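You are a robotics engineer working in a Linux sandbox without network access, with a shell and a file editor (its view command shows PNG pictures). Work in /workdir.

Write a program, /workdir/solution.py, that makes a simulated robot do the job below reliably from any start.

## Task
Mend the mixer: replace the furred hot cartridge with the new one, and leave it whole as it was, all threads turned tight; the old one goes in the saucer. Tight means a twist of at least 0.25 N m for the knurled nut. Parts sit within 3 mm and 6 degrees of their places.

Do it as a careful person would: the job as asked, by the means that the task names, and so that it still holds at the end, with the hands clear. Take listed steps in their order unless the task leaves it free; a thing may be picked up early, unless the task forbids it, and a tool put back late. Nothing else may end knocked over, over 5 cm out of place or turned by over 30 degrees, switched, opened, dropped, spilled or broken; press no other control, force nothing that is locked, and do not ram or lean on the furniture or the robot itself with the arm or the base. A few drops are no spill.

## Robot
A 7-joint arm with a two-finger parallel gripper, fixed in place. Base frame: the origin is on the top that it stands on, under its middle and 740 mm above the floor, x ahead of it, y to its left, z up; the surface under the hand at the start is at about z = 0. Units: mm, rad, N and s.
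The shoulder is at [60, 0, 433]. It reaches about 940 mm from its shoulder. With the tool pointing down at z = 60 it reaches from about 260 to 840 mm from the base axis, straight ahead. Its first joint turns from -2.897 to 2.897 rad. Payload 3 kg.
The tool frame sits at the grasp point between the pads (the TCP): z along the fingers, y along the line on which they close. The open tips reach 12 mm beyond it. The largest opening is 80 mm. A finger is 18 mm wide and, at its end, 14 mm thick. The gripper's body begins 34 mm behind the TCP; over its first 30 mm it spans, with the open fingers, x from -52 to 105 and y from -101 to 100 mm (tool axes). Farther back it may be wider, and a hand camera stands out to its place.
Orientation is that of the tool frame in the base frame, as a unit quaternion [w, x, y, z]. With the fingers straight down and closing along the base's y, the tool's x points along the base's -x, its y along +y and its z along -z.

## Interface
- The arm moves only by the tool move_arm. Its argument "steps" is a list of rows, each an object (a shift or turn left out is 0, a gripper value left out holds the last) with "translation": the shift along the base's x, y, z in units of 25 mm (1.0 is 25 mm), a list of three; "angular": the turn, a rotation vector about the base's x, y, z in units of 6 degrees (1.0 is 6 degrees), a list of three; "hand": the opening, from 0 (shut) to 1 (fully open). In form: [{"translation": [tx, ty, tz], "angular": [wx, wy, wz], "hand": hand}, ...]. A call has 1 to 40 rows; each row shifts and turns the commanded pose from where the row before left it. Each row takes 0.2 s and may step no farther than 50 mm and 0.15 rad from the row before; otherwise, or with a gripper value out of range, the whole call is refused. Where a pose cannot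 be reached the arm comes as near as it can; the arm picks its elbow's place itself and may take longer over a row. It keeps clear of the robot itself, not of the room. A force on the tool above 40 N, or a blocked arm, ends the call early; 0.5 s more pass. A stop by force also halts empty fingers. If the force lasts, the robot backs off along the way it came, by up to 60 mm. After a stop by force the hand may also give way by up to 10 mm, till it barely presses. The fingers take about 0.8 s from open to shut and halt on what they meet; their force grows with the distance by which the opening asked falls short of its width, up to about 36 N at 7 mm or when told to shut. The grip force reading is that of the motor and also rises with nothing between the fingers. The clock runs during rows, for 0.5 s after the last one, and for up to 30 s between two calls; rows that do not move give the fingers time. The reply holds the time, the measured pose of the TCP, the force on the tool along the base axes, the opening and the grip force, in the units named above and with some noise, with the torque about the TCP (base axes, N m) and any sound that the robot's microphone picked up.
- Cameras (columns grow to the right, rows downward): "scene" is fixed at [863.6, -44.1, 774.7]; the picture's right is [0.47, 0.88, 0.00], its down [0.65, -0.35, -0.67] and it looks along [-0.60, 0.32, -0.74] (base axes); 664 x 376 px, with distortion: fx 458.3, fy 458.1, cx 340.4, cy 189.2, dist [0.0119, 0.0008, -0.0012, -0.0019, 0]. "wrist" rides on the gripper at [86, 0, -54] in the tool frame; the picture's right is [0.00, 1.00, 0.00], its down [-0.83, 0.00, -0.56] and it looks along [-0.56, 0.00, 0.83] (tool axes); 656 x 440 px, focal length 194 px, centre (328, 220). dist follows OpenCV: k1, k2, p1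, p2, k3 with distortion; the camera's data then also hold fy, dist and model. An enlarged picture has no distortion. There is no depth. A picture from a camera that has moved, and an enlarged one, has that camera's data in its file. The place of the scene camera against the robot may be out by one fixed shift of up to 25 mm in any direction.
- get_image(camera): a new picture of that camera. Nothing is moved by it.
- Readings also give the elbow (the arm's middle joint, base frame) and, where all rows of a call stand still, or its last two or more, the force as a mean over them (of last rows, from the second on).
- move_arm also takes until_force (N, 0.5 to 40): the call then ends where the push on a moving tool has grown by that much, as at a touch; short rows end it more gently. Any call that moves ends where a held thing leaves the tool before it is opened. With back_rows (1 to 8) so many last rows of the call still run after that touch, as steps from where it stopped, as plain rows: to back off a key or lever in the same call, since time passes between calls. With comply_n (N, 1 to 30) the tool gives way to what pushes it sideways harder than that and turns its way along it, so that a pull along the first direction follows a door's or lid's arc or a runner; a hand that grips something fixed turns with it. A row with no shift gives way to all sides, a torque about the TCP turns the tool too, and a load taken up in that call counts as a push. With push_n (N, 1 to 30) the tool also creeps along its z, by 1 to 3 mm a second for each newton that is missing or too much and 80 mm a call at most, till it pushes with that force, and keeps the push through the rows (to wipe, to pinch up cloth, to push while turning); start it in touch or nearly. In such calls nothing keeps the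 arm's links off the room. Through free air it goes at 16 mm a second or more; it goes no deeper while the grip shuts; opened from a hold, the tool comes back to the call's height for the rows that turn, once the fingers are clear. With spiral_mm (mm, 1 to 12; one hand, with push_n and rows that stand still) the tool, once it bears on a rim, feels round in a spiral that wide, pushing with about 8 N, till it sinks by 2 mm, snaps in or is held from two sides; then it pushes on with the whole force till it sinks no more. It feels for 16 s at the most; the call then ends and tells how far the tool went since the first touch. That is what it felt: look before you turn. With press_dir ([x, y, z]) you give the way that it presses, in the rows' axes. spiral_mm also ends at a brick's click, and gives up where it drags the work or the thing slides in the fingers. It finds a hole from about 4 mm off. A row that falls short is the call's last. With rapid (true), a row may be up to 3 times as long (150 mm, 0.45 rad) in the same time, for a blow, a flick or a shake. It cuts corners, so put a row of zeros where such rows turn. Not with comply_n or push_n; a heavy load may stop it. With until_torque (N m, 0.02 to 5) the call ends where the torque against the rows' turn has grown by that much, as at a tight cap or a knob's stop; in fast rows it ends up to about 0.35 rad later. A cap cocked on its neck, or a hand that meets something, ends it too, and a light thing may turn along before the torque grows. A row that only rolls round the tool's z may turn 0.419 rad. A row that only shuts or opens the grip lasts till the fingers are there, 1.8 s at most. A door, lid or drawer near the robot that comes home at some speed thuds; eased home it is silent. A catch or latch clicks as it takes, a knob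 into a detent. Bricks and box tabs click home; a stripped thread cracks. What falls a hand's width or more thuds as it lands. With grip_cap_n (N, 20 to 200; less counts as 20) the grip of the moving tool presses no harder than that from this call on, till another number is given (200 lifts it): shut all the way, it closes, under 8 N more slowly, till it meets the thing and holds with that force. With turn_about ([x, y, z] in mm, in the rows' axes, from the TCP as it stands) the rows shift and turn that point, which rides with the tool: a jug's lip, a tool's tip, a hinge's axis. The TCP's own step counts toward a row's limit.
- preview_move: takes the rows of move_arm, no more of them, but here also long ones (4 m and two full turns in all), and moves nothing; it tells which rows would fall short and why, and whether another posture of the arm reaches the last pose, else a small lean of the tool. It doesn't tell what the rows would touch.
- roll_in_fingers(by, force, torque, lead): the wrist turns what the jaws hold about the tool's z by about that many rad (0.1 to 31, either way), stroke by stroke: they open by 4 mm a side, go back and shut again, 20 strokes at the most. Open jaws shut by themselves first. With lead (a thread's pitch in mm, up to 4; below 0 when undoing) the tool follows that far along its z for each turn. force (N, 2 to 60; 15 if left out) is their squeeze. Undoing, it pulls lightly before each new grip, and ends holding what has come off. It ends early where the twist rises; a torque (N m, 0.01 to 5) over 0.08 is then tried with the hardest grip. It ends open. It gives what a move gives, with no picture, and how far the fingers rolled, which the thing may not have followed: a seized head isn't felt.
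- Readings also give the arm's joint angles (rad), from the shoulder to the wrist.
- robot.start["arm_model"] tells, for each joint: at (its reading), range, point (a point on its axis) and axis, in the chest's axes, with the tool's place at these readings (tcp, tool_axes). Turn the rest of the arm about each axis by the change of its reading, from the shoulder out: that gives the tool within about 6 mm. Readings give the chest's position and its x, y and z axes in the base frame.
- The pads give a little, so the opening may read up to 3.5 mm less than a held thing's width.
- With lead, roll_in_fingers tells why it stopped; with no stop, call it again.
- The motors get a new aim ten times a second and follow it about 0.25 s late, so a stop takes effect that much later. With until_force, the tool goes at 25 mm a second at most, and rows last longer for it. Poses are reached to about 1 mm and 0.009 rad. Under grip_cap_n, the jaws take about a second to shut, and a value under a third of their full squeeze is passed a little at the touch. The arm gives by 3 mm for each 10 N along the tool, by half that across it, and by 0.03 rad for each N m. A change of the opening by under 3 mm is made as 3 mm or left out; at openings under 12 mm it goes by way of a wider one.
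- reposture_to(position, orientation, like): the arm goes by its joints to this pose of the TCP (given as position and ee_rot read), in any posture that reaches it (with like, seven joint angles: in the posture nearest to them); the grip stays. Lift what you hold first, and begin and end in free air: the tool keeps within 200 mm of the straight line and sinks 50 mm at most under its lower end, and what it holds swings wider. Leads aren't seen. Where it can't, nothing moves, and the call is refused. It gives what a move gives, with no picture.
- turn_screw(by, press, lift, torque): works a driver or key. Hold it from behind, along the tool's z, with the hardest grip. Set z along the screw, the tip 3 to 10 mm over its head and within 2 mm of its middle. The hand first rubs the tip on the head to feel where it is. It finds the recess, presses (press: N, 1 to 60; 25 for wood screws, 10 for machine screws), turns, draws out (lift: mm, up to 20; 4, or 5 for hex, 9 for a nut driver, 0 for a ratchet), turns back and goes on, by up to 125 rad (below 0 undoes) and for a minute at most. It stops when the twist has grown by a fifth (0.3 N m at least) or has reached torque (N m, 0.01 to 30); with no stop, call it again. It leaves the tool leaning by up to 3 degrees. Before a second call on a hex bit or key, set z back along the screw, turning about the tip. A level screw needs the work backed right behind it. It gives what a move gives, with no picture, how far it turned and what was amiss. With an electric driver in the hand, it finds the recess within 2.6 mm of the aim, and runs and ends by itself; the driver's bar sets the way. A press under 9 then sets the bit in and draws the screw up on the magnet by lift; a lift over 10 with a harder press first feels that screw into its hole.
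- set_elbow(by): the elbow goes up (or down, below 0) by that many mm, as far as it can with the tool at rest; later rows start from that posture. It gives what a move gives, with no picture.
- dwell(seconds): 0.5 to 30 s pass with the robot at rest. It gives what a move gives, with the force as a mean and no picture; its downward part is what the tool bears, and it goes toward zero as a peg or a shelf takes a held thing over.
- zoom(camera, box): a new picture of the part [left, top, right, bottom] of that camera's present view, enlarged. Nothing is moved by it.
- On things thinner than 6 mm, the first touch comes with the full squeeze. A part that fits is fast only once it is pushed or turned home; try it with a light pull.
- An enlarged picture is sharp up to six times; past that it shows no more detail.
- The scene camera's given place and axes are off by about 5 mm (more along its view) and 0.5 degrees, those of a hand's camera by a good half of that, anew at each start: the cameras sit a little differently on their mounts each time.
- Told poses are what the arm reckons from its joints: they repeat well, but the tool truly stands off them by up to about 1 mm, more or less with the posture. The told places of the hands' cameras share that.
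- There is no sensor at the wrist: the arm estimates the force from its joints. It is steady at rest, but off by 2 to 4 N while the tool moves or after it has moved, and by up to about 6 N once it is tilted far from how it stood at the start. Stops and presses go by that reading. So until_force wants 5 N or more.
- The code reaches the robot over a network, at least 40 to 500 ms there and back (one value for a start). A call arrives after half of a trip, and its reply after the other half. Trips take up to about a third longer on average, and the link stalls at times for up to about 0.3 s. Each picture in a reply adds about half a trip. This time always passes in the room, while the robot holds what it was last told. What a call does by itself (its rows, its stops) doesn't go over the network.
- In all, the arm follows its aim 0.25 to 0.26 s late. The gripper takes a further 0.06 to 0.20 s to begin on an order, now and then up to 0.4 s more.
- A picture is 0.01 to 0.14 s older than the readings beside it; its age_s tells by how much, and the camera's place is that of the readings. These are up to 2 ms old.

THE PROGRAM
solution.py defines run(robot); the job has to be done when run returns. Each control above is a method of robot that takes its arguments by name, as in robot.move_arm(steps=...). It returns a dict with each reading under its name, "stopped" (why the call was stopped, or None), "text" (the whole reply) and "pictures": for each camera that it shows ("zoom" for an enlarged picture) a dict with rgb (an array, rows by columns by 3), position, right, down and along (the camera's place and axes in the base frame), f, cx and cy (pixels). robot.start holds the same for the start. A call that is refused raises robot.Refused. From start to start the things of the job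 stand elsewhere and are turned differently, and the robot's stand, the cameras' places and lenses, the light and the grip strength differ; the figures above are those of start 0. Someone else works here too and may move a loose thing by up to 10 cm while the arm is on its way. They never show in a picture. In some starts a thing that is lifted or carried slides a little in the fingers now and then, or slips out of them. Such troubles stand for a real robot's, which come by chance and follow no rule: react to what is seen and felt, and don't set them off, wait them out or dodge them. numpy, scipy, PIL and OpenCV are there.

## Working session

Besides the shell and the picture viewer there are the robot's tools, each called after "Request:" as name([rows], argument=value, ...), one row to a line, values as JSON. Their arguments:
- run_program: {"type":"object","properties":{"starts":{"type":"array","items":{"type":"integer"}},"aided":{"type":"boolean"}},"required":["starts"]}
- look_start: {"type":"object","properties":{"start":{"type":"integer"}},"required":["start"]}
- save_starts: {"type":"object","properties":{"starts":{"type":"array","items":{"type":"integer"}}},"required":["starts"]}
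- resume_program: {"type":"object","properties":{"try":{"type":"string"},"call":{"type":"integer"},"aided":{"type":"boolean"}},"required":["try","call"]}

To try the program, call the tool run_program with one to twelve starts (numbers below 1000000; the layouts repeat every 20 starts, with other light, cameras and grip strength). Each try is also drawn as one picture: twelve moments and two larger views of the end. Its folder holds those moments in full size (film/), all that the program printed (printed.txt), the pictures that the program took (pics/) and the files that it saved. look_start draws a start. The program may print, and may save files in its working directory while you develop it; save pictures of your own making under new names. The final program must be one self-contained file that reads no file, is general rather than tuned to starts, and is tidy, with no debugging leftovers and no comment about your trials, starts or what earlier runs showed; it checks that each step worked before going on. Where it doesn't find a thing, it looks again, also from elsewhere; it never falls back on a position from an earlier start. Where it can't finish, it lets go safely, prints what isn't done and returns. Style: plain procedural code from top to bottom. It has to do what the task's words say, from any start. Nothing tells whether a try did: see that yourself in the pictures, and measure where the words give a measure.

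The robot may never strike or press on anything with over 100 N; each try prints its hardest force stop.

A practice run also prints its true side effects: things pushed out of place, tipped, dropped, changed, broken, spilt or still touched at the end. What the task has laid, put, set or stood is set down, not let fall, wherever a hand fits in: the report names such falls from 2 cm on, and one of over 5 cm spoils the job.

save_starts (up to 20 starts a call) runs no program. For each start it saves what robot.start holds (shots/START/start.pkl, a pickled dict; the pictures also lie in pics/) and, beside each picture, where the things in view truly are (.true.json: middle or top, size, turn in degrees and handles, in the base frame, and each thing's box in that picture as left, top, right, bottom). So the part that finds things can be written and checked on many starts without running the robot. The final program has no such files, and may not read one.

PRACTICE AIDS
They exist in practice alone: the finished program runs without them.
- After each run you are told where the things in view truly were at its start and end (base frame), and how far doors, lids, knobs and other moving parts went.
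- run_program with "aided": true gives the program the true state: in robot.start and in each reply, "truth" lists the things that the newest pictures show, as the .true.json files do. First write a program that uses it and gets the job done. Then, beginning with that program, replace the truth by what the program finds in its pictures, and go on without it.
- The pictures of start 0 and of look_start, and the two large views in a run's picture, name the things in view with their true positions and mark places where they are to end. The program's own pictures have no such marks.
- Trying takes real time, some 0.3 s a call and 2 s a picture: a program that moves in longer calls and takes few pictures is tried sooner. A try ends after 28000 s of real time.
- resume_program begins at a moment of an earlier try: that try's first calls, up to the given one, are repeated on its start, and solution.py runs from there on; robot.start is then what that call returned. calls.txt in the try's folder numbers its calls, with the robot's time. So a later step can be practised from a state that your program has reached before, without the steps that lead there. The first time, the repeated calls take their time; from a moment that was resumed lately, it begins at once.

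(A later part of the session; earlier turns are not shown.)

Request:
run_program(starts=[240,241,242,243,244,245,246,247,248,249,250,251], aided=true)

```text
start 240: the program ran to its end; ended at 684 s after 384 calls; force stops 0; side effects: none; picture: runs/041_start240/film.png
truly, at the start (base frame, mm): spare mixer tap middle [376.0, 273.0, 124.0], turned -30.0 degrees; chrome shroud middle [299.0, 290.0, 79.0], turned -30.0 degrees; cross head middle [299.0, 290.0, 112.0], turned -30.0 degrees; chrome shroud middle [429.0, 215.0, 79.0], turned -30.0 degrees; cross head middle [429.0, 215.0, 112.0], turned -30.0 degrees; hot index button middle [299.0, 290.0, 129.0], turned -30.0 degrees; cold index button middle [429.0, 215.0, 129.0], turned -30.0 degrees; mixer scrap top [622.0, 277.0, 5.0], turned -2.0 degrees; mixer tap leaflet middle [302.0, 542.0, 133.0], turned 2.0 degrees
truly, at the end (base frame, mm): spare mixer tap middle [374.0, 273.0, 124.0], turned -30.0 degrees; chrome shroud middle [297.0, 290.0, 79.0], turned -30.0 degrees; cross head middle [297.0, 290.0, 112.0], turned -32.0 degrees; chrome shroud middle [427.0, 216.0, 79.0], turned -30.0 degrees; cross head middle [427.0, 216.0, 112.0], turned -30.0 degrees; hot index button middle [297.0, 290.0, 129.0], turned -30.0 degrees; cold index button middle [427.0, 215.0, 129.0], turned -30.0 degrees; furred hot cartridge middle [627.0, 280.0, 35.0], turned 26.0 degrees; mixer scrap top [622.0, 277.0, 5.0], turned -2.0 degrees; mixer tap leaflet middle [302.0, 542.0, 133.0], turned 2.0 degrees; blue parts tray middle [63.0, 279.0, 5.0], turned 0.0 degrees; saucer middle [622.0, 277.0, 12.0], turned -2.0 degrees
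SEARCH new cartridge [112.6 260.1   4. ] yaw -0 up 1.0 true [113.0, 259.0, 34.0] yaw 0.0 tilt 0

start 241: the program ran to its end; ended at 590 s after 371 calls; force stops 0; side effects: none; picture: runs/041_start241/film.png
truly, at the start (base frame, mm): spare mixer tap middle [236.0, 476.0, 124.0], turned 76.0 degrees; chrome shroud middle [240.0, 398.0, 79.0], turned 76.0 degrees; cross head middle [240.0, 398.0, 112.0], turned 76.0 degrees; chrome shroud middle [278.0, 543.0, 79.0], turned 76.0 degrees; cross head middle [278.0, 543.0, 112.0], turned 76.0 degrees; hot index button middle [240.0, 398.0, 129.0], turned 76.0 degrees; cold index button middle [278.0, 543.0, 129.0], turned 76.0 degrees; mixer scrap top [394.0, 737.0, 5.0], turned 79.0 degrees; saucer middle [394.0, 737.0, 12.0], turned 79.0 degrees
truly, at the end (base frame, mm): spare mixer tap middle [235.0, 476.0, 124.0], turned 75.0 degrees; chrome shroud middle [238.0, 396.0, 79.0], turned 75.0 degrees; cross head middle [239.0, 397.0, 112.0], turned 72.0 degrees; chrome shroud middle [278.0, 542.0, 79.0], turned 75.0 degrees; cross head middle [278.0, 542.0, 112.0], turned 75.0 degrees; hot index button middle [239.0, 397.0, 129.0], turned 76.0 degrees; cold index button middle [278.0, 542.0, 129.0], turned 75.0 degrees; furred hot cartridge middle [390.0, 713.0, 35.0], turned 65.0 degrees; mixer scrap top [394.0, 737.0, 5.0], turned 79.0 degrees; blue parts tray middle [-81.0, 334.0, 5.0], turned 48.0 degrees

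start 242: the program ran to its end; ended at 472 s after 222 calls; force stops 0; side effects: mixer worn was dropped, not set down; picture: runs/041_start242/film.png
truly, at the start (base frame, mm): spare mixer tap middle [507.0, 197.0, 124.0], turned -29.0 degrees; chrome shroud middle [430.0, 213.0, 79.0], turned -29.0 degrees; cross head middle [430.0, 213.0, 112.0], turned -29.0 degrees; chrome shroud middle [561.0, 139.0, 79.0], turned -29.0 degrees; cross head middle [561.0, 139.0, 112.0], turned -29.0 degrees; hot index button middle [430.0, 213.0, 129.0], turned -29.0 degrees; cold index button middle [561.0, 139.0, 129.0], turned -29.0 degrees; mixer scrap top [767.0, 264.0, 5.0], turned -1.0 degrees
truly, at the end (base frame, mm): spare mixer tap middle [507.0, 197.0, 124.0], turned -29.0 degrees; new cartridge middle [229.0, 246.0, 34.0], turned 3.0 degrees; cross head middle [475.0, -72.0, 12.0], turned -10.0 degrees; chrome shroud middle [561.0, 140.0, 79.0], turned -29.0 degrees; cross head middle [561.0, 140.0, 112.0], turned -29.0 degrees; knurled nut middle [611.0, -11.0, 12.0], turned -7.0 degrees; hot index button middle [416.0, 49.0, 7.0], turned 27.0 degrees; cold index button middle [561.0, 140.0, 129.0], turned -29.0 degrees; furred hot cartridge middle [389.0, 139.0, 12.0], turned -148.0 degrees; mixer scrap top [767.0, 264.0, 5.0], turned -1.0 degrees; blue parts tray middle [178.0, 263.0, 5.0], turned 3.0 degrees; mixer tap leaflet middle [489.0, 550.0, 133.0], turned -2.0 degrees
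SLIP old cartridge [440. 216. 223.] call 173
SEARCH old cartridge [405.7 113.7  12. ] yaw -58 up -0.0 true [389.0, 139.0, 12.0] yaw -148.0 tilt 90
SEARCH old cartridge [405.8 114.1  12. ] yaw -57 up -0.0 true [389.0, 139.0, 12.0] yaw -148.0 tilt 90
Stopped: the old cartridge is out of the hand's reach. Not done: put the old cartridge in the saucer; fit the new cartridge; screw the knurled nut tight; fit the shroud; fit the cross head; fit the index button; press the index button home.

start 243: the program ran to its end; ended at 912 s after 452 calls; force stops 0; side effects: none; picture: runs/041_start243/film.png
truly, at the start (base frame, mm): spare mixer tap middle [521.0, 330.0, 124.0], turned -8.0 degrees; new cartridge middle [253.0, 243.0, 34.0], turned -8.0 degrees; chrome shroud middle [443.0, 317.0, 79.0], turned -8.0 degrees; cross head middle [443.0, 317.0, 112.0], turned -8.0 degrees; chrome shroud middle [592.0, 296.0, 79.0], turned -8.0 degrees; cross head middle [592.0, 296.0, 112.0], turned -8.0 degrees; hot index button middle [443.0, 317.0, 129.0], turned -8.0 degrees; cold index button middle [592.0, 296.0, 129.0], turned -8.0 degrees; mixer scrap top [796.0, 353.0, 5.0], turned 10.0 degrees; mixer tap leaflet middle [461.0, 545.0, 133.0], turned 1.0 degrees; blue parts tray middle [206.0, 269.0, 5.0], turned -8.0 degrees
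truly, at the end (base frame, mm): spare mixer tap middle [520.0, 328.0, 124.0], turned -7.0 degrees; chrome shroud middle [442.0, 314.0, 79.0], turned -15.0 degrees; cross head middle [443.0, 314.0, 112.0], turned 80.0 degrees; chrome shroud middle [590.0, 295.0, 79.0], turned -7.0 degrees; cross head middle [590.0, 295.0, 112.0], turned -7.0 degrees; hot index button middle [442.0, 314.0, 129.0], turned -14.0 degrees; cold index button middle [591.0, 295.0, 129.0], turned -7.0 degrees; furred hot cartridge middle [773.0, 341.0, 35.0], turned 23.0 degrees; mixer scrap top [796.0, 353.0, 5.0], turned 10.0 degrees; mixer tap leaflet middle [461.0, 545.0, 133.0], turned 1.0 degrees; blue parts tray middle [206.0, 269.0, 5.0], turned -8.0 degrees
SLIP old cartridge [443. 315. 150.] call 171
SLIP cross head [448. 118.  49.] call 340
SEARCH cross head [473.  126.5   0. ] yaw 4 up 1.0 true [473.0, 128.0, 12.0] yaw 3.0 tilt 0
SLIP cross head [448. 143.  49.] call 365
SEARCH cross head [459. 125.   0.] yaw 7 up 1.0 true [459.0, 126.0, 12.0] yaw 8.0 tilt 0
SLIP cross head [440. 139.  49.] call 390
SEARCH cross head [454.9 123.4   0. ] yaw 7 up 1.0 true [455.0, 124.0, 12.0] yaw 7.0 tilt 0

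start 244: the program ran to its end; ended at 699 s after 413 calls; force stops 0; side effects: none; picture: runs/041_start244/film.png
truly, at the start (base frame, mm): spare mixer tap middle [88.0, 565.0, 124.0], turned 81.0 degrees; new cartridge middle [-85.0, 336.0, 34.0], turned 39.0 degrees; chrome shroud middle [100.0, 487.0, 79.0], turned 81.0 degrees; cross head middle [100.0, 487.0, 112.0], turned 81.0 degrees; chrome shroud middle [124.0, 635.0, 79.0], turned 81.0 degrees; cross head middle [124.0, 635.0, 112.0], turned 81.0 degrees; hot index button middle [100.0, 487.0, 129.0], turned 81.0 degrees; cold index button middle [124.0, 635.0, 129.0], turned 81.0 degrees; mixer scrap top [263.0, 791.0, 5.0], turned 20.0 degrees
truly, at the end (base frame, mm): spare mixer tap middle [88.0, 563.0, 124.0], turned 81.0 degrees; chrome shroud middle [99.0, 486.0, 79.0], turned 81.0 degrees; cross head middle [99.0, 486.0, 112.0], turned 78.0 degrees; chrome shroud middle [123.0, 634.0, 79.0], turned 81.0 degrees; cross head middle [123.0, 634.0, 112.0], turned 81.0 degrees; hot index button middle [100.0, 486.0, 129.0], turned 96.0 degrees; cold index button middle [124.0, 634.0, 129.0], turned 81.0 degrees; furred hot cartridge middle [256.0, 768.0, 35.0], turned 76.0 degrees; mixer scrap top [263.0, 791.0, 5.0], turned 20.0 degrees; mixer tap leaflet middle [-138.0, 719.0, 133.0], turned 42.0 degrees; blue parts tray middle [-136.0, 321.0, 5.0], turned 39.0 degrees
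SEARCH new cartridge [-85.5 336.4   4. ] yaw -0 up 1.0 true [-85.0, 336.0, 34.0] yaw 39.0 tilt 0
RIGHTED new cartridge
SEARCH new cartridge [308.5 589.8   0. ] yaw -0 up 1.0 true [310.0, 590.0, 30.0] yaw 1.0 tilt 0

start 245: the program ran to its end; ended at 695 s after 360 calls; force stops 0; side effects: none; picture: runs/041_start245/film.png
truly, at the start (base frame, mm): spare mixer tap middle [473.0, 341.0, 124.0], turned -15.0 degrees; new cartridge middle [190.0, 283.0, 34.0], turned -10.0 degrees; chrome shroud middle [394.0, 337.0, 79.0], turned -15.0 degrees; cross head middle [394.0, 337.0, 112.0], turned -15.0 degrees; chrome shroud middle [539.0, 298.0, 79.0], turned -15.0 degrees; cross head middle [539.0, 298.0, 112.0], turned -15.0 degrees; hot index button middle [394.0, 337.0, 129.0], turned -15.0 degrees; cold index button middle [539.0, 298.0, 129.0], turned -15.0 degrees; mixer scrap top [749.0, 281.0, 5.0], turned 36.0 degrees; mixer tap leaflet middle [411.0, 583.0, 133.0], turned 2.0 degrees; blue parts tray middle [144.0, 311.0, 5.0], turned -10.0 degrees
truly, at the end (base frame, mm): spare mixer tap middle [472.0, 340.0, 124.0], turned -14.0 degrees; chrome shroud middle [394.0, 336.0, 79.0], turned -14.0 degrees; cross head middle [393.0, 336.0, 112.0], turned -16.0 degrees; chrome shroud middle [539.0, 298.0, 79.0], turned -15.0 degrees; cross head middle [539.0, 298.0, 112.0], turned -15.0 degrees; hot index button middle [394.0, 335.0, 129.0], turned -14.0 degrees; cold index button middle [539.0, 298.0, 129.0], turned -14.0 degrees; furred hot cartridge middle [747.0, 287.0, 35.0], turned 23.0 degrees; mixer scrap top [749.0, 281.0, 5.0], turned 36.0 degrees; mixer tap leaflet middle [411.0, 583.0, 133.0], turned 2.0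 degrees; blue parts tray middle [144.0, 311.0, 5.0], turned -10.0 degrees

start 246: the program ran to its end; ended at 494 s after 448 calls; force stops 0; side effects: none; picture: runs/041_start246/film.png
truly, at the start (base frame, mm): spare mixer tap middle [549.0, 132.0, 124.0], turned 9.0 degrees; new cartridge middle [252.0, 258.0, 34.0], turned 2.0 degrees; chrome shroud middle [478.0, 97.0, 79.0], turned 9.0 degrees; cross head middle [478.0, 97.0, 112.0], turned 9.0 degrees; chrome shroud middle [627.0, 120.0, 79.0], turned 9.0 degrees; cross head middle [627.0, 120.0, 112.0], turned 9.0 degrees; hot index button middle [478.0, 97.0, 129.0], turned 9.0 degrees; cold index button middle [627.0, 120.0, 129.0], turned 9.0 degrees; mixer scrap top [779.0, 232.0, 5.0], turned -9.0 degrees
truly, at the end (base frame, mm): spare mixer tap middle [549.0, 132.0, 124.0], turned 9.0 degrees; new cartridge middle [252.0, 258.0, 34.0], turned 2.0 degrees; chrome shroud middle [373.0, 323.0, 21.0], turned 46.0 degrees; cross head middle [463.0, -69.0, 12.0], turned -39.0 degrees; chrome shroud middle [626.0, 119.0, 79.0], turned 9.0 degrees; cross head middle [626.0, 119.0, 112.0], turned 9.0 degrees; knurled nut middle [806.0, 351.0, 12.0], turned -103.0 degrees; hot index button middle [433.0, 248.0, 7.0], turned 25.0 degrees; cold index button middle [626.0, 120.0, 129.0], turned 9.0 degrees; furred hot cartridge middle [478.0, 97.0, 92.0], turned 9.0 degrees; mixer scrap top [779.0, 232.0, 5.0], turned -9.0 degrees; saucer middle [779.0, 232.0, 12.0], turned -9.0 degrees; mixer tap leaflet middle [584.0, 536.0, 133.0], turned 5.0 degrees; yellow t-shirt middle [1076.0, 348.0, 36.0], its own corners (two of the hem, then the upper outer ends) [[1020.0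, 312.0, 6.0], [1060.0, 326.0, 6.0], [1155.0, 298.0, 9.0], [1039.0, 440.0, 5.0]], the middle of its top edge [1155.0, 393.0, 13.0], 25% lying open; washing basket middle [1068.0, 360.0, 38.0], turned -90.0 degrees
SLIP knurled nut [625. -66. 106.] call 159
SEARCH knurled nut [628.3   1.5  24. ] yaw -0 up -1.0 true [629.0, 2.0, 12.0] yaw -69.0 tilt 180
SEARCH knurled nut [628.1   1.9  24. ] yaw -0 up -1.0 true [629.0, 2.0, 12.0] yaw -69.0 tilt 180
RIGHTED knurled nut
SEARCH knurled nut [611.2 -52.1  24. ] yaw -0 up -1.0
RIGHTED knurled nut
SEARCH knurled nut [805.2 351.3  24. ] yaw -0 up -1.0 true [806.0, 351.0, 12.0] yaw -103.0 tilt 180
Stopped: the knurled nut is out of the hand's reach. Not done: unscrew the knurled nut; put the old cartridge in the saucer; fit the new cartridge; screw the knurled nut tight; fit the shroud; fit the cross head; fit the index button; press the index button home.

start 247: the program ran to its end; ended at 743 s after 405 calls; force stops 0; side effects: none; picture: runs/041_start247/film.png
truly, at the start (base frame, mm): spare mixer tap middle [196.0, 356.0, 124.0], turned 52.0 degrees; new cartridge middle [-98.0, 270.0, 34.0], turned 51.0 degrees; chrome shroud middle [169.0, 282.0, 79.0], turned 52.0 degrees; cross head middle [169.0, 282.0, 112.0], turned 52.0 degrees; chrome shroud middle [261.0, 400.0, 79.0], turned 52.0 degrees; cross head middle [261.0, 400.0, 112.0], turned 52.0 degrees; hot index button middle [169.0, 282.0, 129.0], turned 52.0 degrees; cold index button middle [261.0, 400.0, 129.0], turned 52.0 degrees; mixer scrap top [289.0, 618.0, 5.0], turned 21.0 degrees
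truly, at the end (base frame, mm): spare mixer tap middle [194.0, 353.0, 124.0], turned 52.0 degrees; chrome shroud middle [166.0, 279.0, 79.0], turned 52.0 degrees; cross head middle [166.0, 279.0, 112.0], turned 51.0 degrees; chrome shroud middle [258.0, 397.0, 79.0], turned 52.0 degrees; cross head middle [258.0, 397.0, 112.0], turned 52.0 degrees; hot index button middle [166.0, 279.0, 129.0], turned 17.0 degrees; cold index button middle [259.0, 397.0, 129.0], turned 52.0 degrees; furred hot cartridge middle [292.0, 625.0, 35.0], turned 70.0 degrees; mixer scrap top [289.0, 618.0, 5.0], turned 21.0 degrees; blue parts tray middle [-145.0, 244.0, 5.0], turned 51.0 degrees
SEARCH new cartridge [-97.7 270.8   4. ] yaw -0 up 1.0 true [-98.0, 270.0, 34.0] yaw 51.0 tilt 0
RIGHTED new cartridge
SEARCH new cartridge [377.1 491.5   0. ] yaw -0 up 1.0 true [378.0, 490.0, 30.0] yaw 18.0 tilt 0

start 248: the program ran to its end; ended at 623 s after 363 calls; force stops 0; side effects: none; picture: runs/041_start248/film.png
truly, at the start (base frame, mm): spare mixer tap middle [586.0, 196.0, 124.0], turned -27.0 degrees; new cartridge middle [281.0, 315.0, 34.0], turned 10.0 degrees; chrome shroud middle [508.0, 208.0, 79.0], turned -27.0 degrees; cross head middle [508.0, 208.0, 112.0], turned -27.0 degrees; chrome shroud middle [643.0, 141.0, 79.0], turned -27.0 degrees; cross head middle [643.0, 141.0, 112.0], turned -27.0 degrees; hot index button middle [508.0, 208.0, 129.0], turned -27.0 degrees; cold index button middle [643.0, 141.0, 129.0], turned -27.0 degrees; mixer scrap top [843.0, 350.0, 5.0], turned 26.0 degrees; blue parts tray middle [228.0, 326.0, 5.0], turned 10.0 degrees
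truly, at the end (base frame, mm): spare mixer tap middle [585.0, 195.0, 124.0], turned -26.0 degrees; chrome shroud middle [509.0, 207.0, 79.0], turned -26.0 degrees; cross head middle [508.0, 207.0, 112.0], turned -25.0 degrees; chrome shroud middle [642.0, 141.0, 79.0], turned -26.0 degrees; cross head middle [642.0, 141.0, 112.0], turned -26.0 degrees; hot index button middle [508.0, 207.0, 129.0], turned -27.0 degrees; cold index button middle [642.0, 141.0, 129.0], turned -26.0 degrees; furred hot cartridge middle [820.0, 341.0, 35.0], turned 25.0 degrees; mixer scrap top [843.0, 350.0, 5.0], turned 26.0 degrees; blue parts tray middle [228.0, 326.0, 5.0], turned 10.0 degrees; mixer tap leaflet middle [503.0, 604.0, 133.0], turned 0.0 degrees

start 249: the program ran to its end; ended at 702 s after 373 calls; force stops 0; side effects: none; picture: runs/041_start249/film.png
truly, at the start (base frame, mm): spare mixer tap middle [404.0, 139.0, 124.0], turned -38.0 degrees; new cartridge middle [144.0, 251.0, 34.0], turned 5.0 degrees; chrome shroud middle [330.0, 166.0, 79.0], turned -38.0 degrees; cross head middle [330.0, 166.0, 112.0], turned -38.0 degrees; chrome shroud middle [448.0, 74.0, 79.0], turned -38.0 degrees; cross head middle [448.0, 74.0, 112.0], turned -38.0 degrees; hot index button middle [330.0, 166.0, 129.0], turned -38.0 degrees; cold index button middle [448.0, 74.0, 129.0], turned -38.0 degrees; mixer scrap top [708.0, 293.0, 5.0], turned -17.0 degrees
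truly, at the end (base frame, mm): spare mixer tap middle [401.0, 141.0, 124.0], turned -38.0 degrees; chrome shroud middle [328.0, 169.0, 79.0], turned -38.0 degrees; cross head middle [328.0, 168.0, 112.0], turned -35.0 degrees; chrome shroud middle [445.0, 76.0, 79.0], turned -38.0 degrees; cross head middle [445.0, 76.0, 112.0], turned -38.0 degrees; hot index button middle [328.0, 168.0, 129.0], turned -37.0 degrees; cold index button middle [446.0, 76.0, 129.0], turned -38.0 degrees; furred hot cartridge middle [711.0, 296.0, 35.0], turned 25.0 degrees; mixer scrap top [708.0, 293.0, 5.0], turned -17.0 degrees; blue parts tray middle [92.0, 267.0, 5.0], turned 5.0 degrees; mixer tap leaflet middle [278.0, 543.0, 133.0], turned -5.0 degrees
SEARCH new cartridge [144.1 252.6   4. ] yaw -0 up 1.0 true [144.0, 251.0, 34.0] yaw 5.0 tilt 0

start 250: the program ran to its end; ended at 637 s after 370 calls; force stops 0; side effects: none; picture: runs/041_start250/film.png
truly, at the start (base frame, mm): spare mixer tap middle [252.0, 483.0, 124.0], turned 46.0 degrees; new cartridge middle [-13.0, 347.0, 34.0], turned 57.0 degrees; chrome shroud middle [217.0, 413.0, 79.0], turned 46.0 degrees; cross head middle [217.0, 413.0, 112.0], turned 46.0 degrees; chrome shroud middle [322.0, 520.0, 79.0], turned 46.0 degrees; cross head middle [322.0, 520.0, 112.0], turned 46.0 degrees; hot index button middle [217.0, 413.0, 129.0], turned 46.0 degrees; cold index button middle [322.0, 520.0, 129.0], turned 46.0 degrees; mixer scrap top [337.0, 709.0, 5.0], turned 44.0 degrees; saucer middle [337.0, 709.0, 12.0], turned 44.0 degrees
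truly, at the end (base frame, mm): spare mixer tap middle [252.0, 482.0, 124.0], turned 46.0 degrees; chrome shroud middle [217.0, 411.0, 79.0], turned 94.0 degrees; cross head middle [217.0, 412.0, 112.0], turned 44.0 degrees; chrome shroud middle [321.0, 519.0, 79.0], turned 46.0 degrees; cross head middle [321.0, 519.0, 112.0], turned 46.0 degrees; hot index button middle [217.0, 412.0, 129.0], turned 46.0 degrees; cold index button middle [321.0, 519.0, 129.0], turned 46.0 degrees; furred hot cartridge middle [332.0, 699.0, 35.0], turned 68.0 degrees; mixer scrap top [337.0, 709.0, 5.0], turned 44.0 degrees; blue parts tray middle [-57.0, 316.0, 5.0], turned 57.0 degrees; saucer middle [337.0, 709.0, 12.0], turned 44.0 degrees
SLIP shroud [324. 292.  59.] call 83
SEARCH shroud [320.6 296.6   0. ] yaw -0 up 1.0 true [320.0, 298.0, 21.0] yaw 49.0 tilt 0

start 251: the program ran to its end; ended at 720 s after 376 calls; force stops 0; side effects: none; picture: runs/041_start251/film.png
truly, at the start (base frame, mm): spare mixer tap middle [540.0, -122.0, 124.0], turned -51.0 degrees; new cartridge middle [313.0, 16.0, 34.0], turned -50.0 degrees; chrome shroud middle [475.0, -78.0, 79.0], turned -51.0 degrees; cross head middle [475.0, -78.0, 112.0], turned -51.0 degrees; chrome shroud middle [569.0, -195.0, 79.0], turned -51.0 degrees; cross head middle [569.0, -195.0, 112.0], turned -51.0 degrees; hot index button middle [475.0, -78.0, 129.0], turned -51.0 degrees; cold index button middle [569.0, -195.0, 129.0], turned -51.0 degrees; mixer scrap top [738.0, -261.0, 5.0], turned -53.0 degrees
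truly, at the end (base frame, mm): spare mixer tap middle [540.0, -121.0, 124.0], turned -51.0 degrees; chrome shroud middle [474.0, -78.0, 79.0], turned -51.0 degrees; cross head middle [474.0, -77.0, 112.0], turned -50.0 degrees; chrome shroud middle [568.0, -195.0, 79.0], turned -51.0 degrees; cross head middle [568.0, -195.0, 112.0], turned -51.0 degrees; hot index button middle [474.0, -78.0, 129.0], turned -50.0 degrees; cold index button middle [568.0, -195.0, 129.0], turned -51.0 degrees; furred hot cartridge middle [745.0, -261.0, 35.0], turned -21.0 degrees; mixer scrap top [738.0, -261.0, 5.0], turned -53.0 degrees; mixer tap leaflet middle [649.0, 95.0, 133.0], turned -49.0 degrees; blue parts tray middle [296.0, 67.0, 5.0], turned -50.0 degrees; saucer middle [738.0, -261.0, 12.0], turned -53.0 degrees
SEARCH knurled nut [ 509.3 -412.2    0. ] yaw -0 up 1.0 true [509.0, -413.0, 12.0] yaw -47.0 tilt 0
```

```bash
cd /workdir
awk '/Done: unscrew/{f=1} f' runs/041_start242/log.txt | sed -E 's/ +/ /g' | cut -c1-200
```

```text
322 Done: unscrew the knurled nut 163
 #165 329 go_over_valve move p[430.1, 212.2, 151.6] o29.3 F[1.1, -2.5, -0.4] Tz-0.02 q[0.1, 0.3, 0.4, 2.6, -0.4, 0.3, 1.3] 
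329 track True 0.75 hot err [0.2 0.7] yaw -28.9/-29.0
 #167 331 go_over_valve move p[429.8, 211.9, 152.4] o29.3 F[0.3, -2.2, -1.3] Tz-0.04 q[0.1, 0.3, 0.4, 2.6, -0.4, 0.3, 1.3] 
 #168 333 take_off move p[429.6, 212.5, 116.1] o29.3 F[-1.4, -0.4, -0.1] Tz0.17 q[0.2, 0.4, 0.2, 2.6, -0.5, 0.2, 1.4] 
 #169 334 take_off move p[429.5, 212.4, 116.3] o8.4 F[-1.5, -0.5, 0.2] Tz0.16 q[0.2, 0.4, 0.2, 2.6, -0.5, 0.2, 1.4] 
 #170 336 take_off move p[429.7, 212.4, 121.7] o8.4 F[-0.6, -0.6, -3.4] Tz0.04 q[0.2, 0.4, 0.3, 2.6, -0.5, 0.2, 1.4] 
 #171 337 take_off move p[429.4, 212.8, 149.8] o8.4 F[0.4, -2.8, -3.0] Tz-0.08 q[0.1, 0.3, 0.4, 2.6, -0.4, 0.3, 1.3] 
 #173 340 lay_in_saucer move p[439.6, 215.7, 222.6] o0.0 F[-0.8, -2.9, -2.5] Tz-0.09 q[-0.1, 0.1, 0.6, 2.6, -0.1, 0.4, 1.1] ['heard: thud', 'stopped in row 4: the held thing left the tool; the command
340 SLIP old cartridge [440. 216. 223.]
 #174 342 find_fallen dwel p[439.6, 215.8, 222.5] o0.0 F[-0.6, -2.8, -2.1] Tz-0.09 q[-0.1, 0.1, 0.6, 2.6, -0.1, 0.4, 1.1] 
 #176 344 go_over_valve move p[430.5, 212.6, 169.8] o80.2 F[-1.5, -0.7, 0.6] Tz-0.07 q[0.0, 0.3, 0.4, 2.6, -0.4, 0.3, 1.3] 
344 track True 0.75 hot err [ 0.3 -0.1] yaw -28.6/-29.0
 #178 346 go_over_valve move p[430.4, 212.2, 170.0] o80.2 F[-1.3, -0.7, 0.6] Tz-0.06 q[0.0, 0.3, 0.4, 2.6, -0.4, 0.3, 1.3] 
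346 match old cartridge None true [389.0, 139.0, 12.0] yaw -148.0 tilt 90 (0.39, 0.0)
 #181 356 inspect move p[500.5, 244.5, 275.6] o80.2 F[-0.1, -3.7, 0.4] Tz-0.04 q[-0.2, 0.1, 0.7, 2.4, -0.2, 0.7, -3.0] 
 #184 361 inspect move p[462.4, 142.3, 275.8] o80.2 F[-1.1, 0.6, -1.4] Tz0.0 q[-0.2, -0.1, 0.6, 2.6, 0.1, 0.6, -1.7] 
 #187 366 inspect move p[360.1, 180.0, 275.8] o80.2 F[1.8, -2.0, -1.4] Tz-0.01 q[-0.2, -0.4, 0.9, 2.8, 0.5, 0.7, -0.3] 
 #190 371 inspect move p[397.9, 282.9, 275.8] o80.2 F[-0.9, -2.1, 0.4] Tz-0.07 q[-0.7, -0.4, 1.5, 2.6, 0.7, 0.7, 1.4] 
371 pose 0.41 mid [432.1 206.5 85. ] axis [ 0.18 -0.53 0.83] old cartridge [426.8 222.4 60. ] yaw 116 up 0.8 true [389.0, 139.0, 12.0] yaw -148.0 tilt 90
 #193 397 sightings move p[439.6, 215.9, 300.1] o80.2 F[-1.1, -0.8, -2.0] Tz0.04 q[-0.5, -0.2, 1.1, 2.6, 0.3, 0.7, -0.2] 
397 suspects old cartridge [[390.0, 140.0, 12.0]]
 #196 405 inspect move p[476.9, 168.8, 277.0] o80.2 F[0.4, -0.1, -1.4] Tz-0.11 q[-0.4, -0.0, 0.8, 2.6, 0.0, 0.6, -3.1] 
 #199 411 inspect move p[417.6, 53.2, 229.7] o80.2 F[-0.1, -0.1, 0.6] Tz-0.09 q[-0.6, -0.2, 0.8, 2.8, 0.3, 0.4, -1.9] 
 #202 416 inspect move p[350.9, 133.7, 230.0] o80.2 F[0.2, -1.1, -2.0] Tz0.01 q[-0.5, -0.5, 1.2, 2.9, 0.9, 0.6, -0.5] 
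 #205 420 inspect move p[361.0, 227.7, 229.9] o80.2 F[-0.2, -2.1, -0.7] Tz-0.01 q[-0.7, -0.7, 1.6, 2.7, 1.1, 0.8, 1.1] 
420 pose 0.64 mid [389.7 139.1 12. ] axis [-0.53 0.85 -0. ] old cartridge [405.7 113.7 12. ] yaw -58 up -0.0 true [389.0, 139.0, 12.0] yaw -148.0 tilt 90
420 SEARCH old cartridge [405.7 113.7 12. ] yaw -58 up -0.0 true [389.0, 139.0, 12.0] yaw -148.0 tilt 90
 #208 433 sightings move p[389.5, 139.4, 300.2] o80.2 F[0.2, -2.5, -2.7] Tz0.03 q[-0.5, -0.6, 1.0, 2.8, 0.7, 0.8, -0.5] 
433 suspects old cartridge [[391.0, 138.0, 12.0]]
 #211 441 inspect move p[478.2, 166.2, 275.6] o80.2 F[-1.0, -0.7, -1.2] Tz-0.08 q[-0.4, -0.0, 0.7, 2.6, 0.0, 0.6, -3.1] 
 #214 446 inspect move p[418.8, 51.3, 229.8] o80.2 F[-0.3, 0.1, -1.5] Tz-0.13 q[-0.6, -0.2, 0.8, 2.8, 0.3, 0.4, -1.9] 
 #217 451 inspect move p[351.4, 131.9, 230.3] o80.2 F[0.2, -1.7, -0.2] Tz-0.02 q[-0.5, -0.4, 1.2, 2.9, 0.8, 0.6, -0.5] 
 #220 456 inspect move p[363.7, 225.3, 229.7] o80.2 F[0.5, -2.0, -0.2] Tz-0.13 q[-0.7, -0.7, 1.6, 2.7, 1.1, 0.8, 1.1] 
456 pose 0.63 mid [389.5 139.2 12. ] axis [-0.54 0.84 -0. ] old cartridge [405.8 114.1 12. ] yaw -57 up -0.0 true [389.0, 139.0, 12.0] yaw -148.0 tilt 90
456 SEARCH old cartridge [405.8 114.1 12. ] yaw -57 up -0.0 true [389.0, 139.0, 12.0] yaw -148.0 tilt 90
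456 grips old cartridge [405.8 114.1 12. ] yaw -57 up -0.0 true [389.0, 139.0, 12.0] yaw -148.0 tilt 90 0 []
 #222 472 leave move p[362.5, 225.6, 300.4] o80.2 F[0.7, -0.9, -4.4] Tz-0.02 q[-0.4, -0.6, 1.1, 2.7, 0.7, 0.9, 1.4] 
```

```bash
cd /workdir && awk '/undone/{f=1} f' runs/041_start246/log.txt | grep -v "inspect move" | sed -E 's/ +/ /g' | cut -c1-230 | head -90
```

```text
245 undone 1120.0
 #156 246 take_off move p[477.9, 97.3, 103.9] o40.2 F[0.6, 2.0, -2.7] Tz-0.07 q[0.1, 0.5, 0.1, 2.6, -0.3, 0.1, -0.5] 
 #157 248 take_off move p[477.4, 97.3, 158.7] o40.2 F[-2.6, 2.1, -1.6] Tz-0.06 q[0.0, 0.3, 0.2, 2.6, -0.2, 0.3, -0.5] 
248 spot knurled nut [628. -67. 0.] 0
 #159 254 park move p[625.2, -65.6, 105.9] o0.0 F[-2.5, 1.6, -0.6] Tz0.08 q[-0.0, 0.6, -0.1, 2.1, 0.1, 0.4, 0.1] ['heard: thud', 'stopped in row 22: the held thing left the tool; the commanded pose is']
254 SLIP knurled nut [625. -66. 106.]
 #160 256 find_fallen dwel p[625.1, -65.7, 105.9] o0.0 F[-2.6, 2.0, -0.3] Tz0.08 q[-0.0, 0.6, -0.1, 2.1, 0.1, 0.4, 0.1] 
 #162 259 sightings move p[625.0, -65.9, 300.4] o80.0 F[-1.1, 3.4, -1.3] Tz-0.13 q[-0.0, 0.2, -0.1, 2.1, 0.0, 0.8, -0.0] 
259 suspects knurled nut [[628.0, 2.0, 12.0]]
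280 pose 0.77 mid [628.3 1.5 12. ] axis [ 0. 0. -1.] knurled nut [628.3 1.5 24. ] yaw -0 up -1.0 true [629.0, 2.0, 12.0] yaw -69.0 tilt 180
280 SEARCH knurled nut [628.3 1.5 24. ] yaw -0 up -1.0 true [629.0, 2.0, 12.0] yaw -69.0 tilt 180
 #177 290 sightings move p[628.0, 1.3, 300.0] o80.0 F[-1.2, 2.2, -1.8] Tz0.12 q[0.1, 0.2, -0.1, 2.1, 0.0, 0.8, -0.0] 
290 suspects knurled nut [[627.0, 2.0, 12.0]]
311 pose 0.75 mid [628.1 1.9 12. ] axis [-0. 0. -1.] knurled nut [628.1 1.9 24. ] yaw -0 up -1.0 true [629.0, 2.0, 12.0] yaw -69.0 tilt 180
311 SEARCH knurled nut [628.1 1.9 24. ] yaw -0 up -1.0 true [629.0, 2.0, 12.0] yaw -69.0 tilt 180
311 grips knurled nut [628.1 1.9 24. ] yaw -0 up -1.0 true [629.0, 2.0, 12.0] yaw -69.0 tilt 180 9 [(135, [-20.0, 20.0], [665.0, -35.0, 110.0], [58.0, 24.0]), (150, [-24.0, 14.0], [673.0, -24.0, 110.0], [58.0, 24.0]), (75, [7.0, 2
 #192 328 take_askew move p[665.2, -35.1, 110.0] o63.0 F[-1.6, 1.6, -0.5] Tz0.16 q[-0.6, 0.8, 0.5, 1.9, -0.7, 0.6, -2.0] 
 #194 329 take_askew move p[665.2, -34.7, 109.7] o63.0 F[0.0, 2.0, -2.3] Tz-0.01 q[-0.7, 1.0, 0.7, 1.6, -0.3, 1.1, -2.3] 
 #195 333 take_askew move p[638.1, -7.7, 38.9] o63.0 F[-0.2, 1.7, -0.1] Tz0.08 q[-0.6, 1.1, 0.6, 1.6, -0.4, 1.0, -2.3] ['stopped in row 10: the force on the tool changed by as much as was ask']
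 #196 337 take_askew move p[665.1, -34.7, 109.6] o63.0 F[1.1, 1.3, -1.4] Tz0.07 q[-0.7, 1.0, 0.7, 1.6, -0.3, 1.1, -2.3] 
 #197 338 take_askew move p[664.9, -35.8, 109.8] o63.0 F[0.1, 1.9, -1.2] Tz0.05 q[-0.6, 0.8, 0.5, 1.9, -0.6, 0.6, -2.0] 
 #198 340 raise_elbow set_ p[665.5, -34.5, 109.5] o63.0 F[-1.1, 1.8, -1.4] Tz0.05 q[-0.3, 0.7, 0.2, 1.9, -0.3, 0.5, -2.2] ['out of reach, approached as far as the arm can: row 1']
340 RIGHTED knurled nut [628. 2. 12.]
 #200 346 sightings move p[627.1, 1.6, 300.4] o80.0 F[-3.5, 1.0, -0.7] Tz-0.03 q[0.4, 0.2, -0.4, 2.1, 0.1, 0.8, -0.1] 
346 suspects knurled nut [[612.0, -51.0, 12.0]]
367 pose 0.79 mid [611.2 -52.1 12. ] axis [-0. 0. -1.] knurled nut [611.2 -52.1 24. ] yaw -0 up -1.0
367 SEARCH knurled nut [611.2 -52.1 24. ] yaw -0 up -1.0
367 grips knurled nut [611.2 -52.1 24. ] yaw -0 up -1.0 51 [(180, [-28.0, 0.0], [706.0, -52.0, 190.0], [58.0, 24.0]), (150, [-12.0, 7.0], [625.0, -60.0, 76.0], [60.0, 25.0]), (180, [-14.0, 0.0], [674.0, -52.0, 265.0], [60.0, 25.0]
 #215 385 take_askew move p[703.1, -49.9, 107.1] o63.0 F[-0.2, 0.5, -1.7] Tz-0.16 q[-0.3, 0.8, 0.3, 1.8, -0.4, 0.6, -2.8] 
 #216 386 take_askew move p[707.8, -50.7, 190.2] o63.0 F[0.8, 2.5, -0.2] Tz0.06 q[-0.4, 0.7, 0.4, 1.8, -0.4, 0.7, -3.0] 
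 #218 388 take_askew move p[706.9, -51.4, 189.9] o63.0 F[0.5, 1.0, -0.6] Tz0.05 q[-0.3, 1.0, 0.4, 1.2, -0.3, 1.5, -3.1] 
 #219 396 take_askew move p[614.2, -51.5, 17.5] o63.0 F[0.5, 2.5, -2.4] Tz0.17 q[-0.4, 1.0, 0.3, 1.6, -0.4, 1.1, -3.0] 
 #220 398 take_askew move p[614.3, -51.4, 17.5] o40.2 F[0.6, 2.2, -2.3] Tz0.11 q[-0.4, 1.0, 0.3, 1.6, -0.4, 1.1, -3.0] 
 #221 406 take_askew move p[705.9, -51.5, 189.3] o40.2 F[0.1, 1.8, -1.5] Tz0.24 q[-0.3, 1.0, 0.4, 1.2, -0.3, 1.5, -3.1] 
 #222 408 take_askew move p[706.3, -52.0, 189.8] o40.2 F[-0.4, 2.2, -0.9] Tz-0.02 q[-0.4, 0.7, 0.4, 1.8, -0.4, 0.7, -3.0] 
 #223 409 raise_elbow set_ p[706.2, -51.6, 189.5] o40.2 F[-0.6, 0.9, -1.1] Tz-0.01 q[-0.2, 0.6, 0.2, 1.8, -0.2, 0.7, -3.1] ['out of reach, approached as far as the arm can: row 1']
409 spot knurled nut [178. 503. 0.] 0
 #225 417 set_right move p[473.2, 392.3, 306.7] o0.0 F[0.4, 1.9, -1.8] Tz0.09 q[0.4, 0.2, 0.4, 2.1, -0.1, 0.8, -2.0] ['heard: thud', 'stopped in row 23: the held thing left the tool; the commanded pose is']
 #226 419 set_right move p[473.2, 392.3, 306.6] o59.0 F[0.0, 1.1, -1.5] Tz0.16 q[0.4, 0.2, 0.4, 2.1, -0.1, 0.8, -2.0] 
 #227 420 set_right dwel p[473.2, 392.3, 306.6] o59.0 F[0.0, 1.1, -1.5] Tz0.16 q[0.4, 0.2, 0.4, 2.1, -0.1, 0.8, -2.0] 
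 #228 423 set_right move p[472.4, 392.3, 351.8] o59.0 F[-2.2, 0.5, -1.8] Tz0.25 q[0.8, 0.8, 0.3, 1.2, -0.5, 2.2, -1.9] 
 #229 424 set_right move p[472.5, 391.8, 421.6] o59.0 F[-1.4, 1.7, -1.2] Tz0.17 q[0.8, 0.8, 0.3, 1.1, -0.6, 2.3, -1.9] 
 #230 426 set_right move p[472.1, 391.9, 421.2] o59.0 F[-0.9, 2.5, -0.6] Tz-0.03 q[0.4, 0.1, 0.4, 2.0, -0.0, 1.1, -2.0] 
426 RIGHTED knurled nut [473. 392. 307.]
 #232 432 sightings move p[472.6, 392.2, 300.3] o80.0 F[-0.5, 2.1, -1.4] Tz-0.03 q[0.6, 0.2, 0.1, 2.1, -0.0, 0.8, 0.0] 
432 suspects knurled nut [[803.0, 353.0, 12.0]]
451 pose 0.79 mid [805.2 351.3 12. ] axis [ 0. 0. -1.] knurled nut [805.2 351.3 24. ] yaw -0 up -1.0 true [806.0, 351.0, 12.0] yaw -103.0 tilt 180
451 SEARCH knurled nut [805.2 351.3 24. ] yaw -0 up -1.0 true [806.0, 351.0, 12.0] yaw -103.0 tilt 180
451 grips knurled nut [805.2 351.3 24. ] yaw -0 up -1.0 true [806.0, 351.0, 12.0] yaw -103.0 tilt 180 23 [(105, [-4.0, 14.0], [809.0, 336.0, 76.0], [60.0, 25.0]), (120, [-7.0, 12.0], [813.0, 338.0, 76.0], [60.0, 25.0]), (-75, [-7.
 #246 preview row 26, 27 (row 26: the arm is stretched; short by 20.0 mm and 0.035 rad; no clear posture reaches the last pose from here)
 #247 preview row 26, 27 (row 26: the arm is stretched; short by 20.0 mm and 0.035 rad; no clear posture reaches the last pose from here)
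 #248 preview row 26, 27 (row 26: the arm is stretched; short by 20.0 mm and 0.035 rad; no clear posture reaches the last pose from here)
 #249 preview row 40 (row 40: the arm is stretched; short by 35.0 mm and 0.0 rad; no clear posture reaches the last pose from here)
 #250 preview row 40 (row 40: the arm is stretched; short by 34.0 mm and 0.052 rad; no clear posture reaches the last pose from here)
 #251 preview row 40 (row 40: the arm is stretched; short by 33.0 mm and 0.0 rad; no clear posture reaches the last pose from here)
 #252 preview row 40 (row 40: the arm is stretched; short by 33.0 mm and 0.052 rad; no clear posture reaches the last pose from here)
 #253 preview row 40 (row 40: the arm is stretched; short by 34.0 mm and 0.0 rad; no clear posture reaches the last pose from here)
 #254 preview row 40 (row 40: the arm is stretched; short by 34.0 mm and 0.052 rad; no clear posture reaches the last pose from here)
 #255 preview row 26, 27 (row 26: the arm is stretched; short by 29.0 mm and 0.052 rad; no clear posture reaches the last pose from here)
 #256 preview row 26, 27 (row 26: the arm is stretched; short by 29.0 mm and 0.052 rad; no clear posture reaches the last pose from here)
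 #257 preview row 26, 27 (row 26: the arm is stretched; short by 29.0 mm and 0.052 rad; no clear posture reaches the last pose from here)
 #258 preview row 40 (row 40: the arm is stretched; short by 30.0 mm and 0.0 rad; no clear posture reaches the last pose from here)
 #259 preview row 40 (row 40: the arm is stretched; short by 30.0 mm and 0.052 rad; no clear posture reaches the last pose from here)
 #260 preview row 40 (row 40: the arm is stretched; short by 30.0 mm and 0.0 rad; no clear posture reaches the last pose from here)
 #261 preview row 40 (row 40: the arm is stretched; short by 29.0 mm and 0.052 rad; no clear posture reaches the last pose from here)
 #262 preview row 40 (row 40: the arm is stretched; short by 30.0 mm and 0.0 rad; no clear posture reaches the last pose from here)
 #263 preview row 40 (row 40: the arm is stretched; short by 30.0 mm and 0.052 rad; no clear posture reaches the last pose from here)
 #264 preview row 4, 5 (row 4: the arm is stretched; short by 18.0 mm and 0.017 rad; no clear posture reaches the last pose from here)
 #265 preview row 4, 5 (row 4: the arm is stretched; short by 18.0 mm and 0.0 rad; no clear posture reaches the last pose from here)
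 #266 preview row 4, 5 (row 4: the arm is stretched; short by 18.0 mm and 0.017 rad; no clear posture reaches the last pose from here)
 #267 preview row 7, 8 (row 7: the arm is stretched; short by 18.0 mm and 0.0 rad; no clear posture reaches the last pose from here)
 #268 preview row 7, 8 (row 7: the arm is stretched; short by 18.0 mm and 0.0 rad; no clear posture reaches the last pose from here)
 #269 preview row 7, 8 (row 7: the arm is stretched; short by 18.0 mm and 0.017 rad; no clear posture reaches the last pose from here)
 #270 preview row 7, 8 (row 7: the arm is stretched; short by 18.0 mm and 0.0 rad; no clear posture reaches the last pose from here)
 #271 preview row 7, 8 (row 7: the arm is stretched; short by 18.0 mm and 0.0 rad; no clear posture reaches the last pose from here)
 #272 preview row 7, 8 (row 7: the arm is stretched; short by 18.0 mm and 0.0 rad; no clear posture reaches the last pose from here)
 #273 preview row 4, 5 (row 4: the arm is stretched; short by 29.0 mm and 0.017 rad; no clear posture reaches the last pose from here)
 #274 preview row 4, 5 (row 4: the arm is stretched; short by 29.0 mm and 0.0 rad; no clear posture reaches the last pose from here)
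 #275 preview row 4, 5 (row 4: the arm is stretched; short by 29.0 mm and 0.035 rad; no clear posture reaches the last pose from here)
 #276 preview row 7, 8 (row 7: the arm is stretched; short by 29.0 mm and 0.0 rad; no clear posture reaches the last pose from here)
 #277 preview row 7, 8 (row 7: the arm is stretched; short by 29.0 mm and 0.0 rad; no clear posture reaches the last pose from here)
 #278 preview row 7, 8 (row 7: the arm is stretched; short by 29.0 mm and 0.017 rad; no clear posture reaches the last pose from here)
 #279 preview row 7, 8 (row 7: the arm is stretched; short by 29.0 mm and 0.0 rad; no clear posture reaches the last pose from here)
 #280 preview row 7, 8 (row 7: the arm is stretched; short by 29.0 mm and 0.0 rad; no clear posture reaches the last pose from here)
 #281 preview row 7, 8 (row 7: the arm is stretched; short by 29.0 mm and 0.017 rad; no clear posture reaches the last pose from here)
 #282 preview row 22, 23 (row 22: the arm is stretched; short by 13.0 mm and 0.035 rad; no clear posture reaches the last pose from here)
 #283 preview row 22, 23 (row 22: the arm is stretched; short by 13.0 mm and 0.035 rad; no clear posture reaches the last pose from here)
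 #284 preview row 22, 23 (row 22: the arm is stretched; short by 13.0 mm and 0.035 rad; no clear posture reaches the last pose from here)
 #285 preview row 40 (row 40: the arm is stretched; short by 25.0 mm and 0.0 rad; no clear posture reaches the last pose from here)
 #286 preview row 40 (row 40: the arm is stretched; short by 25.0 mm and 0.035 rad; no clear posture reaches the last pose from here)
```

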